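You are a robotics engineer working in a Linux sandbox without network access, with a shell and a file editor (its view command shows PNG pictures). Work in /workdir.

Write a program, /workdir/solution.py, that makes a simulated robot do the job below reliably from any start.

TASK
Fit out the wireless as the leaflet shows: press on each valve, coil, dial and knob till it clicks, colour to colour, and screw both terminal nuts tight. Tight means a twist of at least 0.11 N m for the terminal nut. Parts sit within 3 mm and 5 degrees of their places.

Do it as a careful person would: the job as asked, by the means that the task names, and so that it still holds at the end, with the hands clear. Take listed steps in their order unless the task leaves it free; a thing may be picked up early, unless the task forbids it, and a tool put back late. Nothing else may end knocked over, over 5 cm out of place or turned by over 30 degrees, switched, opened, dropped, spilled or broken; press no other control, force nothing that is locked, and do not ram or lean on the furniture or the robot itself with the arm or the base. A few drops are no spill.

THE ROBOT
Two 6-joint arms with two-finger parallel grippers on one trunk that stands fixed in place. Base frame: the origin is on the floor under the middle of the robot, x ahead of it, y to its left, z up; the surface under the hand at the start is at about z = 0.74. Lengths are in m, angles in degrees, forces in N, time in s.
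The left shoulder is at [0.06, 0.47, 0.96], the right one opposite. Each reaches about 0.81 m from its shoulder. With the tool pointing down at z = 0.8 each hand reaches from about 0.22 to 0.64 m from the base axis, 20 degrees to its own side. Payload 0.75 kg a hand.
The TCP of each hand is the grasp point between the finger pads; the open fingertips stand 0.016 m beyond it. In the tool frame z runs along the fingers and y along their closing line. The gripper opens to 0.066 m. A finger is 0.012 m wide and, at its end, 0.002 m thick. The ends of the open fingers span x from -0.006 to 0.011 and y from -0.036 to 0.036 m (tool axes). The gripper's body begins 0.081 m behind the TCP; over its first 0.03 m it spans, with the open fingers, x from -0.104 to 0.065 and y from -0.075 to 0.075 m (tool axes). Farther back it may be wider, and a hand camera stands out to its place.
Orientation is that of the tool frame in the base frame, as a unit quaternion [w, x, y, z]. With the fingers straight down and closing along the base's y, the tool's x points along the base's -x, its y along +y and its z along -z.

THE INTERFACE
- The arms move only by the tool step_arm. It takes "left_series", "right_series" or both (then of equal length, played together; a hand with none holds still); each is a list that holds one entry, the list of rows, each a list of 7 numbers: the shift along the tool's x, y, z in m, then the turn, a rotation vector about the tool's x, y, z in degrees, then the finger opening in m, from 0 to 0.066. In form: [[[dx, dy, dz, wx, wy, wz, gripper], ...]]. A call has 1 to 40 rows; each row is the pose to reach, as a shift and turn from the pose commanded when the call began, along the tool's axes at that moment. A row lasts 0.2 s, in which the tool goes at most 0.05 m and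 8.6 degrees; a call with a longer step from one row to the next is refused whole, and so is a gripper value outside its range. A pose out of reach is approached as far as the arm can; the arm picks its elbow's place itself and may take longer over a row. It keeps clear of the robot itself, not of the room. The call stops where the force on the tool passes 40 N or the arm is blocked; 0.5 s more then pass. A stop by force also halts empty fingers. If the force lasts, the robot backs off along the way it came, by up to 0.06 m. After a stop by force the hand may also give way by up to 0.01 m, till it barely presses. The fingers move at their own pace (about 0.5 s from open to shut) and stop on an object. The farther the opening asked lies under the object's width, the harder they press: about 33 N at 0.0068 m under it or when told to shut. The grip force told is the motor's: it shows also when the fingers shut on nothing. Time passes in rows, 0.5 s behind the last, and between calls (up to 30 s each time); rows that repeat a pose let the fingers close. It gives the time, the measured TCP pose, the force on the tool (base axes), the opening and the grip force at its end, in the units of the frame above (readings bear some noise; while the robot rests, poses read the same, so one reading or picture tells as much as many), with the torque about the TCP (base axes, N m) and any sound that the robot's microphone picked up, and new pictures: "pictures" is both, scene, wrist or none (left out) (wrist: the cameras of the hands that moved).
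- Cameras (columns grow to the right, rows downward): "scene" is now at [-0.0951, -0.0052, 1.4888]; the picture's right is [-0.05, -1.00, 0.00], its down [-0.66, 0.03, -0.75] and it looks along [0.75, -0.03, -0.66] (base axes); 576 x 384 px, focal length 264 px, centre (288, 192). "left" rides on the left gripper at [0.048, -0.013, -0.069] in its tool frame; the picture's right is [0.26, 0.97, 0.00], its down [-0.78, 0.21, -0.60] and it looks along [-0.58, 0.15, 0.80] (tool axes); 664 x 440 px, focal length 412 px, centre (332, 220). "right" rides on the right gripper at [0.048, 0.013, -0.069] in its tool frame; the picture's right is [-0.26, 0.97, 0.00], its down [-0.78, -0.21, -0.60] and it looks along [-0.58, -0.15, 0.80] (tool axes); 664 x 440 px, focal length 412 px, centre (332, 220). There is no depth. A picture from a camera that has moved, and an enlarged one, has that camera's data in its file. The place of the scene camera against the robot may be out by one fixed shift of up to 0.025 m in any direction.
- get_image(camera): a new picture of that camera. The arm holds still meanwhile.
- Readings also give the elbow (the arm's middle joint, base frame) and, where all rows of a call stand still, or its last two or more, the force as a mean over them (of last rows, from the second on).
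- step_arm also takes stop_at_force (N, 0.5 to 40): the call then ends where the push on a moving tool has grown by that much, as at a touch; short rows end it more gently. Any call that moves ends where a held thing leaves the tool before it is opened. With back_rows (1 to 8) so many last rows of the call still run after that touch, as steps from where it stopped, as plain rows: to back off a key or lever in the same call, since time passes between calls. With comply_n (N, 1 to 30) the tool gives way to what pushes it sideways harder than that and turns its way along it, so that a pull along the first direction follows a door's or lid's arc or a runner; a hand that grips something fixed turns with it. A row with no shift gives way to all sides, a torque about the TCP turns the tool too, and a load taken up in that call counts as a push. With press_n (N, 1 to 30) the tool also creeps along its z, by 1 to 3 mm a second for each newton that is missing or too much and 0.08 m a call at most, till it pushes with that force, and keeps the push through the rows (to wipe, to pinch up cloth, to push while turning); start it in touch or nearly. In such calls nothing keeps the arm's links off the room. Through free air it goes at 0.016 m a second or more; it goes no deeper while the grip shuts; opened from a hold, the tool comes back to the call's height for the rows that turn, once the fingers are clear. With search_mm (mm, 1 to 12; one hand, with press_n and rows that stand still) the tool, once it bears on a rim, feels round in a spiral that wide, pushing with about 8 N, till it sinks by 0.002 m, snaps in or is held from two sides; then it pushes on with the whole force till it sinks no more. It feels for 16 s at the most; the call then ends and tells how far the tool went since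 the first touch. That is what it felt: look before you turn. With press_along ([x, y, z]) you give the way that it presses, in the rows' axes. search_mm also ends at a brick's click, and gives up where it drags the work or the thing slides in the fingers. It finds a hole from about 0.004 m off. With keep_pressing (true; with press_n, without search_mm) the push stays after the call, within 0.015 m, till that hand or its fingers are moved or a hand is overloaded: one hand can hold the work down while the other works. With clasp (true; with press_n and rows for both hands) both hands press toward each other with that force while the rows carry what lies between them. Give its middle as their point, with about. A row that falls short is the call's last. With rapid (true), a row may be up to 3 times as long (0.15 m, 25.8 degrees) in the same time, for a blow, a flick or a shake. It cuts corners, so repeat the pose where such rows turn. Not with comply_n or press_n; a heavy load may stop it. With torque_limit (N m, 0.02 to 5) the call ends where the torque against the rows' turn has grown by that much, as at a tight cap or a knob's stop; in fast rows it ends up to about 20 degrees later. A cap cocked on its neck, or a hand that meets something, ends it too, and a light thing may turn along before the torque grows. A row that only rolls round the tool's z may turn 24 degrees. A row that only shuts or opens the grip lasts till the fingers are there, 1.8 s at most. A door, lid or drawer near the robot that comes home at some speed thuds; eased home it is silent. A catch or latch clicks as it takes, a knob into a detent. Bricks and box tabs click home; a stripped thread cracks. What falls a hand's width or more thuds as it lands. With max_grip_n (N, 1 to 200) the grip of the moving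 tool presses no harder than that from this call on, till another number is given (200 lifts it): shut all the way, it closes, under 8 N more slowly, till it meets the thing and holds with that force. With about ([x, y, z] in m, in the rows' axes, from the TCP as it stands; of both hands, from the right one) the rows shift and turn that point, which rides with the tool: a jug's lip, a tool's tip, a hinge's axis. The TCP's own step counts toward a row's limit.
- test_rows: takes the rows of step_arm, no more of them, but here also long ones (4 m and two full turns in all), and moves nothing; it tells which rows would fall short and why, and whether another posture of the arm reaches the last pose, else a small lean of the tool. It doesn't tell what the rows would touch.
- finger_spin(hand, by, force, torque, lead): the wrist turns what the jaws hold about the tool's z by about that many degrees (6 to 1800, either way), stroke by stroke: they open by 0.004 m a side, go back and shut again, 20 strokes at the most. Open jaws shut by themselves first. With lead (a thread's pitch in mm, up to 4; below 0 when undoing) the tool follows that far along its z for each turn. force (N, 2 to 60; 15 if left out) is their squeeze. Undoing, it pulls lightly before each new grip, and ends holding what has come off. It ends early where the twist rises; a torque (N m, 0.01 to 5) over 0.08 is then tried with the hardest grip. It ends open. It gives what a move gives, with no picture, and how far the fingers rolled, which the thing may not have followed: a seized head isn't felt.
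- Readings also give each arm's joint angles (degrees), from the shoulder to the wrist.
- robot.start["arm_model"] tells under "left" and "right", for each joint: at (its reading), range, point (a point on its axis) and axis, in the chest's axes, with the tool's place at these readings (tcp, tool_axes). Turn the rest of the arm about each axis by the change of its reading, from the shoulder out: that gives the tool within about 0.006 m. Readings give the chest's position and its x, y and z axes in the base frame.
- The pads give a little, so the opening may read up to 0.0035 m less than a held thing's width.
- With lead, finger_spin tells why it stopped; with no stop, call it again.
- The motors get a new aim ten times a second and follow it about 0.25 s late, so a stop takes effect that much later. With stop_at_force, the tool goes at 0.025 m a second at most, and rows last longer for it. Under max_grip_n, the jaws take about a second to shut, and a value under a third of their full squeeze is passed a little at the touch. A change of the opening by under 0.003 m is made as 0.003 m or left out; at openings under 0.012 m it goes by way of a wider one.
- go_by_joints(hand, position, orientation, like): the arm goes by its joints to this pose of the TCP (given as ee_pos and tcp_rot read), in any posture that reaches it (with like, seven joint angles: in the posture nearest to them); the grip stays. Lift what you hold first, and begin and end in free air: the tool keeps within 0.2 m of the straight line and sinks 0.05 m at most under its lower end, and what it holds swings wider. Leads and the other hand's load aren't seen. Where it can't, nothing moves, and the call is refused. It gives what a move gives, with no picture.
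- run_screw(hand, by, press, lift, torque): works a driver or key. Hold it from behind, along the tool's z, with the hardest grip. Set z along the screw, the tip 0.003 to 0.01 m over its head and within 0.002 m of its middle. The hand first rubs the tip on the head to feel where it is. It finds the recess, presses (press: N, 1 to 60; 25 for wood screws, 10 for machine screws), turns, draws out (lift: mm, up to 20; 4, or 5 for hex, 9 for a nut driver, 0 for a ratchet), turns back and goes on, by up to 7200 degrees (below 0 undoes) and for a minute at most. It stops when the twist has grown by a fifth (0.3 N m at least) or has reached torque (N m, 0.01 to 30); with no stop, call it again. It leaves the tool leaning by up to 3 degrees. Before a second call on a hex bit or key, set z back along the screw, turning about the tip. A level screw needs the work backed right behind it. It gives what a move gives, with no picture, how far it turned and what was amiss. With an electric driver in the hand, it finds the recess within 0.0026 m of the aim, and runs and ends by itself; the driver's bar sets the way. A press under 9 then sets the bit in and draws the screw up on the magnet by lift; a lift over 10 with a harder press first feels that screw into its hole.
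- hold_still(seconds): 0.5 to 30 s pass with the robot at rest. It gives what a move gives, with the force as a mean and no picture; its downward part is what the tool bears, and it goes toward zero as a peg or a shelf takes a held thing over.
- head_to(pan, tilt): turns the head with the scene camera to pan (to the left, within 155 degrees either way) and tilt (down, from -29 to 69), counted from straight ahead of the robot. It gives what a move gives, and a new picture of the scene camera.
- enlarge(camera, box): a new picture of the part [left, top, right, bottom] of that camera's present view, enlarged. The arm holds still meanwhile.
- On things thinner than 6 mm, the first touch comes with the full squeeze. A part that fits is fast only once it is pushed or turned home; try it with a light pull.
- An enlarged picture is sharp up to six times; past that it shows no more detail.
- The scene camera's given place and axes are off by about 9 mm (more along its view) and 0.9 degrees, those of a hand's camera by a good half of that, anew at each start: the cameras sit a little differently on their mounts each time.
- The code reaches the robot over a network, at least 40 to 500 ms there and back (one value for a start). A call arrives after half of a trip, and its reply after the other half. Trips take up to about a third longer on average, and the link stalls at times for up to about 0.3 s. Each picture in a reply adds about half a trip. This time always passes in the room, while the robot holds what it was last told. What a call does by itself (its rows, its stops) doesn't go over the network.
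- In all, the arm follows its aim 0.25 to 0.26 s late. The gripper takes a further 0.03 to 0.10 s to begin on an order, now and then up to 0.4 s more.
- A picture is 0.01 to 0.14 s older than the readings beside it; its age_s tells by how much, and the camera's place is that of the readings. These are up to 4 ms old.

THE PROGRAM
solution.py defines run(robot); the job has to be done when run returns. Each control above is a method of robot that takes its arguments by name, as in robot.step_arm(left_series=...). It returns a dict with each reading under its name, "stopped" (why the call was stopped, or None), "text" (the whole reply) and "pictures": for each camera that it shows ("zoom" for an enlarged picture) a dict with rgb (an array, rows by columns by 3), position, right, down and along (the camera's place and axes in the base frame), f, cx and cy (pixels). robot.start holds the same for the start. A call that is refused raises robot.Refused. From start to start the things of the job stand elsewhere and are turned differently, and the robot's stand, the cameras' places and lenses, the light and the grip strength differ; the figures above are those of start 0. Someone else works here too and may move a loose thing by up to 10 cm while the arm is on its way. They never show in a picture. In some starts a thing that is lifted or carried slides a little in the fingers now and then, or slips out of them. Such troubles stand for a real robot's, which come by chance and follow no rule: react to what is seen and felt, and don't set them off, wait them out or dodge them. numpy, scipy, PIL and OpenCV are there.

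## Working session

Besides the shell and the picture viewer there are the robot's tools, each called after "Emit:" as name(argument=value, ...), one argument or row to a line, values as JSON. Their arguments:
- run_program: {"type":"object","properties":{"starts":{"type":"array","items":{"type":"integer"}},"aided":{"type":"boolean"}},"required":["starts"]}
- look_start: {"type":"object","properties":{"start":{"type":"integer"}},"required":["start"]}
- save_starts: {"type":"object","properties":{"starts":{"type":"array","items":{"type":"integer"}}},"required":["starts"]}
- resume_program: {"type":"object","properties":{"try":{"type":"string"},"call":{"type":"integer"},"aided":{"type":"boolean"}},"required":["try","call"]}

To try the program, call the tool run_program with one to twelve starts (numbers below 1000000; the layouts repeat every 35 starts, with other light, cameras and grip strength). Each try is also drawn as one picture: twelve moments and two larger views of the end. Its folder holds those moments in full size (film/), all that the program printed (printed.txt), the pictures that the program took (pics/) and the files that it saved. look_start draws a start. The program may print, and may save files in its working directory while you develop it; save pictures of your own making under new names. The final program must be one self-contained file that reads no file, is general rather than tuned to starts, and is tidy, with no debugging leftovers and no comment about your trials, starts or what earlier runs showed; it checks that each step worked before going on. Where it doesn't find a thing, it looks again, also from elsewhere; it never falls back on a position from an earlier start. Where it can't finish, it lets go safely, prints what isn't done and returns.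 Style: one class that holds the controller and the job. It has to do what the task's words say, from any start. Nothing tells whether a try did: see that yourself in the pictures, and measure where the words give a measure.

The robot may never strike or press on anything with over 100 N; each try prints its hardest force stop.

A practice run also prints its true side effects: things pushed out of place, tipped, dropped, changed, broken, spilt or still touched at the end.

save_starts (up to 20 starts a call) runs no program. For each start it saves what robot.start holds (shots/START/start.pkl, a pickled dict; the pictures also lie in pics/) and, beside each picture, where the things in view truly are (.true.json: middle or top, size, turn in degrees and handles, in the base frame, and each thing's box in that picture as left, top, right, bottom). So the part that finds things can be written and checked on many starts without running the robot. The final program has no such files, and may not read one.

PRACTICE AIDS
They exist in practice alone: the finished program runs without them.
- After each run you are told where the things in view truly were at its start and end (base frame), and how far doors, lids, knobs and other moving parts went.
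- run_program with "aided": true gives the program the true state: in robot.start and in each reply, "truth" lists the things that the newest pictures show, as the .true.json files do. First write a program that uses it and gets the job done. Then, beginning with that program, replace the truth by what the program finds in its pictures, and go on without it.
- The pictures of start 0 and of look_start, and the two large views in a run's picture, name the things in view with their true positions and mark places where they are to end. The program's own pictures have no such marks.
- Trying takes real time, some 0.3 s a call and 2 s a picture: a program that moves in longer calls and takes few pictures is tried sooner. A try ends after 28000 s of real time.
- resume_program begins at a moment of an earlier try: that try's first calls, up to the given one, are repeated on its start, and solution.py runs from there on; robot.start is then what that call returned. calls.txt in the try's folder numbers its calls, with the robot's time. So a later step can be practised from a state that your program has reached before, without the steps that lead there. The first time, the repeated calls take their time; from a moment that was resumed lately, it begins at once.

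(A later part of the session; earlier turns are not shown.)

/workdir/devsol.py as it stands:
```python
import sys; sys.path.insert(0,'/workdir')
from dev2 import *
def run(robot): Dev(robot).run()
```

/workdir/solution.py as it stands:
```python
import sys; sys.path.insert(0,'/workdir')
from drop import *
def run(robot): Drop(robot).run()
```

Emit:
run_program(
  starts=[8,9,10,11,12,13],
  aided=true,
)

```text
start 8: the program ran to its end; ended at 294 s after 137 calls; force stops 0; side effects: none; picture: runs/048_start8/film.png
truly, at the start (base frame, m): valve wireless middle [0.564, 0.0, 0.776], turned -93.0 degrees; red valve middle [0.555, -0.346, 0.784], turned -107.0 degrees; yellow valve middle [0.658, -0.318, 0.784], turned -91.0 degrees; green valve middle [0.542, -0.246, 0.784], turned -88.0 degrees; blue valve middle [0.566, -0.42, 0.784], turned -114.0 degrees; orange coil middle [0.699, 0.25, 0.777], turned -125.0 degrees; purple coil middle [0.623, 0.331, 0.77], turned -70.0 degrees; large brown dial middle [0.594, 0.248, 0.752], turned -98.0 degrees; large brown dial middle [0.484, 0.283, 0.752], turned -93.0 degrees; small cream knob middle [0.446, -0.247, 0.749], turned -89.0 degrees; small cream knob middle [0.41, -0.301, 0.749], turned -124.0 degrees; small cream knob middle [0.475, -0.442, 0.749], turned -103.0 degrees; small cream knob middle [0.384, 0.135, 0.749], turned -85.0 degrees; terminal nut middle [0.357, 0.263, 0.748], turned -122.0 degrees; terminal nut middle [0.47, 0.347, 0.748], turned -55.0 degrees
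truly, at the end (base frame, m): valve wireless middle [0.564, 0.0, 0.776], turned -93.0 degrees; red valve middle [0.555, -0.346, 0.784], turned -107.0 degrees; yellow valve middle [0.658, -0.318, 0.784], turned -91.0 degrees; green valve middle [0.542, -0.246, 0.784], turned -88.0 degrees; blue valve middle [0.566, -0.42, 0.784], turned -114.0 degrees; orange coil middle [0.699, 0.25, 0.777], turned -125.0 degrees; purple coil middle [0.623, 0.331, 0.77], turned -70.0 degrees; large brown dial middle [0.594, 0.248, 0.752], turned -98.0 degrees; large brown dial middle [0.484, 0.283, 0.752], turned -93.0 degrees; small cream knob middle [0.446, -0.247, 0.749], turned -89.0 degrees; small cream knob middle [0.41, -0.301, 0.749], turned -124.0 degrees; small cream knob middle [0.475, -0.442, 0.749], turned -103.0 degrees; terminal nut middle [0.357, 0.263, 0.748], turned -122.0 degrees; terminal nut middle [0.47, 0.347, 0.748], turned -55.0 degrees
30 TOSS knob [385.8 132.6 739.1]
45 heard thud
48   truth [('small cream knob', [195.0, 554.0, 752.0], 87, 9.0)]
75 missing ['knob']
75 MISHAP not found
109 missing ['knob']
109 MISHAP not found
136 missing ['knob']
136 MISHAP not found
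137   truth []
137 GIVE UP

start 9: the program ran to its end; ended at 280 s after 155 calls; force stops 0; side effects: none; picture: runs/048_start9/film.png
truly, at the start (base frame, m): valve wireless middle [0.559, -0.027, 0.776], turned -110.0 degrees; red valve middle [0.581, -0.404, 0.784], turned -61.0 degrees; yellow valve middle [0.693, -0.293, 0.784], turned -105.0 degrees; green valve middle [0.573, -0.321, 0.784], turned -57.0 degrees; blue valve middle [0.699, -0.411, 0.784], turned -110.0 degrees; orange coil middle [0.716, 0.224, 0.777], turned -80.0 degrees; purple coil middle [0.62, 0.243, 0.77], turned -113.0 degrees; large brown dial middle [0.543, 0.226, 0.752], turned -84.0 degrees; large brown dial middle [0.615, 0.362, 0.752], turned -96.0 degrees; small cream knob middle [0.41, -0.287, 0.749], turned -80.0 degrees; small cream knob middle [0.504, -0.313, 0.749], turned -85.0 degrees; small cream knob middle [0.391, -0.352, 0.749], turned -113.0 degrees; small cream knob middle [0.361, 0.155, 0.749], turned -99.0 degrees; terminal nut middle [0.382, 0.216, 0.748], turned -107.0 degrees; terminal nut middle [0.491, 0.318, 0.748], turned -99.0 degrees
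truly, at the end (base frame, m): valve wireless middle [0.559, -0.027, 0.776], turned -110.0 degrees; red valve middle [0.562, -0.403, 0.784], turned -61.0 degrees; yellow valve middle [0.693, -0.293, 0.784], turned -105.0 degrees; green valve middle [0.573, -0.321, 0.784], turned -57.0 degrees; blue valve middle [0.699, -0.411, 0.784], turned -110.0 degrees; orange coil middle [0.716, 0.224, 0.777], turned -80.0 degrees; purple coil middle [0.62, 0.243, 0.77], turned -113.0 degrees; large brown dial middle [0.543, 0.226, 0.752], turned -84.0 degrees; large brown dial middle [0.615, 0.362, 0.752], turned -96.0 degrees; small cream knob middle [0.239, -0.418, 0.753], turned 33.0 degrees; small cream knob middle [0.504, -0.313, 0.749], turned -85.0 degrees; small cream knob middle [0.391, -0.352, 0.749], turned -113.0 degrees; small cream knob middle [0.361, 0.155, 0.749], turned -99.0 degrees; terminal nut middle [0.382, 0.216, 0.748], turned -107.0 degrees; terminal nut middle [0.491, 0.318, 0.748], turned -99.0 degrees
30 TOSS red valve [ 580.5 -400.9  738. ]
43 heard thud
45   truth []
55   upright
56   truth [('red valve', [562.0, -403.0, 784.0], 0, -61.0)]
56 TOSS knob [ 406.8 -284.9  739.4]
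70 heard thud
73   truth [('small cream knob', [239.0, -418.0, 753.0], 90, 33.0)]
100 missing ['knob']
100 MISHAP not found
127 missing ['knob']
127 MISHAP not found
154 missing ['knob']
154 MISHAP not found
155   truth [('small cream knob', [239.0, -418.0, 753.0], 90, 33.0)]
155 GIVE UP

start 10: the program ran to its end; ended at 364 s after 204 calls; force stops 0; side effects: none; picture: runs/048_start10/film.png
truly, at the start (base frame, m): valve wireless middle [0.593, -0.027, 0.776], turned -86.0 degrees; red valve middle [0.554, -0.4, 0.784], turned -103.0 degrees; yellow valve middle [0.675, -0.288, 0.784], turned -107.0 degrees; green valve middle [0.585, -0.273, 0.784], turned -67.0 degrees; blue valve middle [0.623, -0.354, 0.784], turned -113.0 degrees; orange coil middle [0.654, 0.221, 0.777], turned -83.0 degrees; purple coil middle [0.721, 0.328, 0.77], turned -85.0 degrees; large brown dial middle [0.535, 0.239, 0.752], turned -75.0 degrees; large brown dial middle [0.47, 0.341, 0.752], turned -116.0 degrees; small cream knob middle [0.434, -0.194, 0.749], turned -104.0 degrees; small cream knob middle [0.499, -0.263, 0.749], turned -80.0 degrees; small cream knob middle [0.484, -0.439, 0.749], turned -89.0 degrees; small cream knob middle [0.465, 0.26, 0.749], turned -56.0 degrees; terminal nut middle [0.386, 0.185, 0.748], turned -65.0 degrees; terminal nut middle [0.568, 0.385, 0.748], turned -101.0 degrees
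truly, at the end (base frame, m): valve wireless middle [0.593, -0.027, 0.776], turned -86.0 degrees; red valve middle [0.554, -0.4, 0.784], turned -103.0 degrees; yellow valve middle [0.675, -0.288, 0.784], turned -107.0 degrees; green valve middle [0.585, -0.273, 0.784], turned -67.0 degrees; blue valve middle [0.623, -0.354, 0.784], turned -113.0 degrees; orange coil middle [0.801, 0.347, 0.767], turned -60.0 degrees; purple coil middle [0.721, 0.328, 0.77], turned -85.0 degrees; large brown dial middle [0.535, 0.239, 0.752], turned -75.0 degrees; large brown dial middle [0.47, 0.341, 0.752], turned -116.0 degrees; small cream knob middle [0.354, -0.229, 0.749], turned -17.0 degrees; small cream knob middle [0.499, -0.263, 0.749], turned -80.0 degrees; small cream knob middle [0.484, -0.439, 0.749], turned -89.0 degrees; small cream knob middle [0.465, 0.26, 0.749], turned -56.0 degrees; terminal nut middle [0.386, 0.185, 0.748], turned -65.0 degrees; terminal nut middle [0.581, 0.379, 0.748], turned -101.0 degrees
30 TOSS terminal nut [569.2 384.7 740.6]
44 heard thud
47   truth []
57   upright
58   truth [('terminal nut', [581.0, 379.0, 748.0], 0, -101.0)]
58 TOSS knob [ 438.5 -194.4  738.8]
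73 heard thud
75   truth []
85   upright
86   truth [('small cream knob', [354.0, -229.0, 749.0], 0, -17.0)]
86 TOSS orange coil [659.  222.4 738.7]
99 heard thud
101   truth [('orange coil', [801.0, 347.0, 767.0], 75, -60.0)]
135   seen orange coil tip 75 [796.5 345.2 737.7] 120
135 STAND UP orange coil [796.5 345.2 737.7]
135 MISHAP the fallen orange coil cannot be got at
169   seen orange coil tip 75 [797.4 344.8 737.7] 120
169 STAND UP orange coil [797.4 344.8 737.7]
169 MISHAP the fallen orange coil cannot be got at
203   seen orange coil tip 75 [797.6 344.8 737.7] 120
203 STAND UP orange coil [797.6 344.8 737.7]
203 MISHAP the fallen orange coil cannot be got at
204   truth [('orange coil', [801.0, 347.0, 767.0], 75, -60.0)]
204 GIVE UP

start 11: the program ran to its end; ended at 917 s after 488 calls; force stops 0; side effects: none; picture: runs/048_start11/film.png
truly, at the start (base frame, m): valve wireless middle [0.563, -0.037, 0.776], turned -105.0 degrees; red valve middle [0.57, -0.413, 0.784], turned -99.0 degrees; yellow valve middle [0.728, -0.286, 0.784], turned -87.0 degrees; green valve middle [0.548, -0.294, 0.784], turned -96.0 degrees; blue valve middle [0.756, -0.355, 0.784], turned -73.0 degrees; orange coil middle [0.636, 0.235, 0.777], turned -86.0 degrees; purple coil middle [0.728, 0.29, 0.77], turned -90.0 degrees; large brown dial middle [0.554, 0.238, 0.752], turned -98.0 degrees; large brown dial middle [0.61, 0.357, 0.752], turned -102.0 degrees; small cream knob middle [0.462, -0.277, 0.749], turned -110.0 degrees; small cream knob middle [0.395, -0.27, 0.749], turned -99.0 degrees; small cream knob middle [0.492, -0.326, 0.749], turned -114.0 degrees; small cream knob middle [0.49, 0.253, 0.749], turned -107.0 degrees;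 terminal nut middle [0.41, 0.279, 0.748], turned -112.0 degrees; terminal nut middle [0.342, 0.211, 0.748], turned -128.0 degrees
truly, at the end (base frame, m): valve wireless middle [0.563, -0.037, 0.776], turned -105.0 degrees; red valve middle [0.57, -0.413, 0.784], turned -99.0 degrees; yellow valve middle [0.728, -0.286, 0.784], turned -87.0 degrees; green valve middle [0.548, -0.294, 0.784], turned -96.0 degrees; blue valve middle [0.756, -0.355, 0.784], turned -73.0 degrees; orange coil middle [0.636, 0.235, 0.777], turned -86.0 degrees; purple coil middle [0.381, 0.001, 0.77], turned 120.0 degrees; large brown dial middle [0.556, 0.238, 0.752], turned -98.0 degrees; large brown dial middle [0.474, 0.269, 0.76], turned 43.0 degrees; small cream knob middle [0.478, -0.411, 0.749], turned 115.0 degrees; small cream knob middle [0.395, -0.27, 0.749], turned -99.0 degrees; small cream knob middle [0.492, -0.326, 0.749], turned -114.0 degrees; small cream knob middle [0.521, 0.262, 0.749], turned 151.0 degrees; terminal nut middle [0.458, 0.304, 0.748], turned 174.0 degrees; terminal nut middle [0.342, 0.211, 0.748], turned -128.0 degrees
30 TOSS terminal nut [412.4 271.5 739.9]
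45 heard thud
47   truth [('terminal nut', [497.0, 242.0, 748.0], 180, 84.0)]
64   seen terminal nut tip 80 [501.4 235.3 738.3] -90
64 STAND UP terminal nut [501.4 235.3 738.3]
89   STOOD [462.5 296.6 739.9]
90   truth [('terminal nut', [460.0, 302.0, 748.0], 0, 166.0)]
90 TOSS purple coil [732.1 281.2 739.1]
103 heard thud
105   truth [('purple coil', [620.0, 341.0, 750.0], 90, -120.0)]
146   seen purple coil tip 90 [621.  326.5 738. ] 150
146 STAND UP purple coil [621.  326.5 738. ]
196   STOOD [383.4  -2.4 738.1]
197   truth [('purple coil', [381.0, 1.0, 770.0], 0, 120.0)]
197 TOSS knob [ 460.8 -283.   738.7]
211 heard thud
214   truth [('small cream knob', [283.0, -391.0, 752.0], 87, -133.0)]
248   seen knob tip 72 [ 277.3 -394.1  741.9] -136
248 STAND UP knob [ 277.3 -394.1  741.9]
278 MISHAP the knob is no longer where it was
315   seen knob tip 80 [ 406.4 -333.7  738.4] -90
315 STAND UP knob [ 406.4 -333.7  738.4]
387   STOOD [ 471.8 -416.8  739.6]
388   truth [('small cream knob', [478.0, -411.0, 749.0], 0, 115.0)]
388 TOSS dial [573.9 376.8 739.2]
403 heard thud
406   truth [('large brown dial', [474.0, 269.0, 760.0], 19, 43.0)]
433 missing ['dial']
433 MISHAP not found
460 missing ['dial']
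460 MISHAP not found
487 missing ['dial']
487 MISHAP not found
488   truth [('large brown dial', [474.0, 269.0, 760.0], 19, 43.0)]
488 GIVE UP

start 12: the program ran to its end; ended at 320 s after 158 calls; force stops 0; side effects: none; picture: runs/048_start12/film.png
truly, at the start (base frame, m): valve wireless middle [0.599, -0.036, 0.776], turned -104.0 degrees; red valve middle [0.586, -0.417, 0.784], turned -71.0 degrees; yellow valve middle [0.651, -0.318, 0.784], turned -90.0 degrees; green valve middle [0.545, -0.319, 0.784], turned -71.0 degrees; blue valve middle [0.758, -0.283, 0.784], turned -90.0 degrees; orange coil middle [0.663, 0.204, 0.777], turned -111.0 degrees; purple coil middle [0.638, 0.364, 0.77], turned -66.0 degrees; large brown dial middle [0.54, 0.239, 0.752], turned -113.0 degrees; large brown dial middle [0.672, 0.293, 0.752], turned -90.0 degrees; small cream knob middle [0.468, -0.281, 0.749], turned -105.0 degrees; small cream knob middle [0.483, -0.345, 0.749], turned -111.0 degrees; small cream knob middle [0.386, -0.255, 0.749], turned -118.0 degrees; small cream knob middle [0.472, 0.226, 0.749], turned -90.0 degrees; terminal nut middle [0.36, 0.196, 0.748], turned -114.0 degrees; terminal nut middle [0.375, 0.248, 0.748], turned -54.0 degrees
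truly, at the end (base frame, m): valve wireless middle [0.599, -0.036, 0.776], turned -104.0 degrees; red valve middle [0.586, -0.417, 0.784], turned -71.0 degrees; yellow valve middle [0.646, -0.316, 0.784], turned -89.0 degrees; green valve middle [0.545, -0.319, 0.784], turned -71.0 degrees; blue valve middle [0.68, -0.323, 0.757], turned -8.0 degrees; orange coil middle [0.663, 0.204, 0.777], turned -111.0 degrees; purple coil middle [0.638, 0.364, 0.77], turned -66.0 degrees; large brown dial middle [0.54, 0.239, 0.752], turned -113.0 degrees; large brown dial middle [0.672, 0.293, 0.752], turned -90.0 degrees; small cream knob middle [0.468, -0.281, 0.749], turned -105.0 degrees; small cream knob middle [0.483, -0.345, 0.749], turned -111.0 degrees; small cream knob middle [0.386, -0.255, 0.749], turned -118.0 degrees; small cream knob middle [0.472, 0.226, 0.749], turned -90.0 degrees; terminal nut middle [0.36, 0.196, 0.748], turned -114.0 degrees; terminal nut middle [0.375, 0.248, 0.748], turned -54.0 degrees
33 TOSS blue valve [ 764.5 -284.4  738.8]
46 heard thud
48   truth [('blue valve', [680.0, -323.0, 757.0], 87, -8.0)]
82 missing ['blue valve']
82 MISHAP not found
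116   seen blue valve tip 87 [ 694.5 -298.3  738.2] 161
116 STAND UP blue valve [ 694.5 -298.3  738.2]
116 MISHAP the fallen blue valve cannot be got at
157 missing ['blue valve']
157 MISHAP not found
158   truth [('blue valve', [680.0, -323.0, 757.0], 87, -8.0)]
158 GIVE UP

start 13: the program ran to its end; ended at 240 s after 134 calls; force stops 0; side effects: none; picture: runs/048_start13/film.png
truly, at the start (base frame, m): valve wireless middle [0.588, -0.033, 0.776], turned -101.0 degrees; red valve middle [0.555, -0.374, 0.784], turned -78.0 degrees; yellow valve middle [0.74, -0.283, 0.784], turned -89.0 degrees; green valve middle [0.585, -0.271, 0.784], turned -64.0 degrees; blue valve middle [0.669, -0.268, 0.784], turned -103.0 degrees; orange coil middle [0.691, 0.241, 0.777], turned -60.0 degrees; purple coil middle [0.675, 0.338, 0.77], turned -73.0 degrees; large brown dial middle [0.568, 0.235, 0.752], turned -79.0 degrees; large brown dial middle [0.464, 0.301, 0.752], turned -117.0 degrees; small cream knob middle [0.5, -0.279, 0.749], turned -78.0 degrees; small cream knob middle [0.389, -0.309, 0.749], turned -71.0 degrees; small cream knob middle [0.36, -0.392, 0.749], turned -69.0 degrees; small cream knob middle [0.451, 0.217, 0.749], turned -118.0 degrees; terminal nut middle [0.331, 0.221, 0.748], turned -85.0 degrees; terminal nut middle [0.356, 0.302, 0.748], turned -118.0 degrees
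truly, at the end (base frame, m): valve wireless middle [0.588, -0.033, 0.776], turned -101.0 degrees; red valve middle [0.555, -0.374, 0.784], turned -78.0 degrees; yellow valve middle [0.74, -0.283, 0.784], turned -89.0 degrees; green valve middle [0.585, -0.271, 0.784], turned -64.0 degrees; blue valve middle [0.669, -0.268, 0.784], turned -103.0 degrees; orange coil middle [0.691, 0.241, 0.777], turned -60.0 degrees; purple coil middle [0.675, 0.338, 0.77], turned -73.0 degrees; large brown dial middle [0.568, 0.235, 0.752], turned -79.0 degrees; large brown dial middle [0.464, 0.301, 0.752], turned -117.0 degrees; small cream knob middle [0.5, -0.279, 0.749], turned -78.0 degrees; small cream knob middle [0.389, -0.309, 0.749], turned -71.0 degrees; small cream knob middle [0.235, -0.394, 0.749], turned -1.0 degrees; small cream knob middle [0.451, 0.217, 0.749], turned -118.0 degrees; terminal nut middle [0.331, 0.221, 0.748], turned -85.0 degrees; terminal nut middle [0.356, 0.302, 0.748], turned -118.0 degrees
36 TOSS knob [ 375.2 -384.8  738.4]
50 heard thud
52   truth [('small cream knob', [235.0, -394.0, 749.0], 180, -1.0)]
79 missing ['knob']
79 MISHAP not found
106 missing ['knob']
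106 MISHAP not found
133 missing ['knob']
133 MISHAP not found
134   truth [('small cream knob', [235.0, -394.0, 749.0], 180, -1.0)]
134 GIVE UP
```

```bash
cd /workdir; cat sl.py; timeout 500 python3 sl.py 2>&1 | tail -40 | cut -c1-250
```

```text
import glob,pickle,numpy as np,re,sys
tot=0
for d in sorted(glob.glob('runs/0*_start*')):
    r=int(d[5:8])
    if r<int(sys.argv[1]) or r in(37,38,39): continue
    try: txt=open(d+'/printed.txt').read()
    except: continue
    n=sum(1 for _ in open(d+'/calls.txt')) if glob.glob(d+'/calls.txt') else 0
    if n>500: tot+=1
    if 'left the tool' not in txt and 'slipped' not in txt: continue
    if not glob.glob(d+'/log.pkl'): print(d,re.findall(r'the ([a-z ]*) has slipped',txt)); continue
    L=pickle.load(open(d+'/log.pkl','rb'))
    for k,e in enumerate(L):
        if e.get('stopped') and 'left the tool' in e['stopped']:
            h='left' if 'left_series' in e['args'] else 'right'; b=e['before']; name=b['held'] and b['held'][0]
            j=max(i for i in range(k) if 'close_on' in L[i]['by'] or ('take' in L[i]['by'] and 'set_fingers' in L[i]['by']))
            p=np.array(e[h+'_ee_pos']); T=[t for x in L[k:k+12] for t in x.get('truth') or [] if name in t['name']]
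            T=[t for t in T if t['centre'][2]<.795 or t.get('tilt',0)>10]
            T.sort(key=lambda t:np.linalg.norm(np.array(t['centre'])-p))
            print(d[5:],e['n'],name,e['by'][-4:-2],'dt %.0f'%(e['t']-L[j]['t']),'from',np.round(L[j][h+'_ee_pos'],2),'at',np.round(p,2),'->',T and (T[0]['centre'],T[0].get('tilt')))
print('full runs',tot)
Traceback (most recent call last):
  File "/workdir/sl.py", line 5, in <module>
    if r<int(sys.argv[1]) or r in(37,38,39): continue
             ~~~~~~~~^^^
IndexError: list index out of range
```

```bash
cd /workdir; sed -i 's/r in(37,38,39)/r in(37,38,39,48)/' sl.py; timeout 550 python3 sl.py 27 2>&1 | tail -40 | cut -c1-250
```

```text
029_start6 551 red valve ['travel', 'move'] dt 4 from [ 0.58 -0.38  0.8 ] at [ 0.58 -0.36  0.91] -> ([0.597, -0.407, 0.784], 0)
033_start55 469 orange coil ['travel', 'move'] dt 4 from [0.64 0.25 0.8 ] at [0.64 0.23 0.88] -> ([0.672, 0.193, 0.75], 90)
035_start100 160 terminal nut ['take', 'move'] dt 2 from [0.35 0.16 0.77] at [0.35 0.16 0.79] -> ([0.365, 0.155, 0.748], 0)
035_start101 547 red valve ['travel', 'move'] dt 5 from [ 0.58 -0.4   0.81] at [ 0.58 -0.35  0.93] -> ([0.597, -0.382, 0.784], 0)
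036_start75 42 terminal nut ['travel', 'move'] dt 4 from [0.5  0.4  0.76] at [0.5  0.3  0.85] -> ([0.468, 0.381, 0.748], 180)
040_start119 204 terminal nut ['travel', 'move'] dt 4 from [ 0.38 -0.01  0.76] at [ 0.39 -0.01  0.87] -> []
040_start122 167 terminal nut ['pick_up', 'move'] dt 2 from [ 0.35 -0.    0.76] at [ 0.35 -0.    0.78] -> ([0.35, -0.002, 0.748], 0)
040_start122 542 orange coil ['travel', 'move'] dt 4 from [0.69 0.23 0.8 ] at [0.68 0.22 0.89] -> ([0.751, 0.196, 0.763], 82)
040_start75 192 terminal nut ['travel', 'move'] dt 3 from [0.35 0.   0.76] at [0.35 0.   0.79] -> ([0.351, 0.002, 0.748], 0)
runs/041_start129 ['purple coil']
runs/041_start134 ['orange coil']
runs/044_start129 []
runs/047_start134 []
full runs 77
```

```bash
cd /workdir; cp devsol.py solution.py
```

```text
(no output)
```

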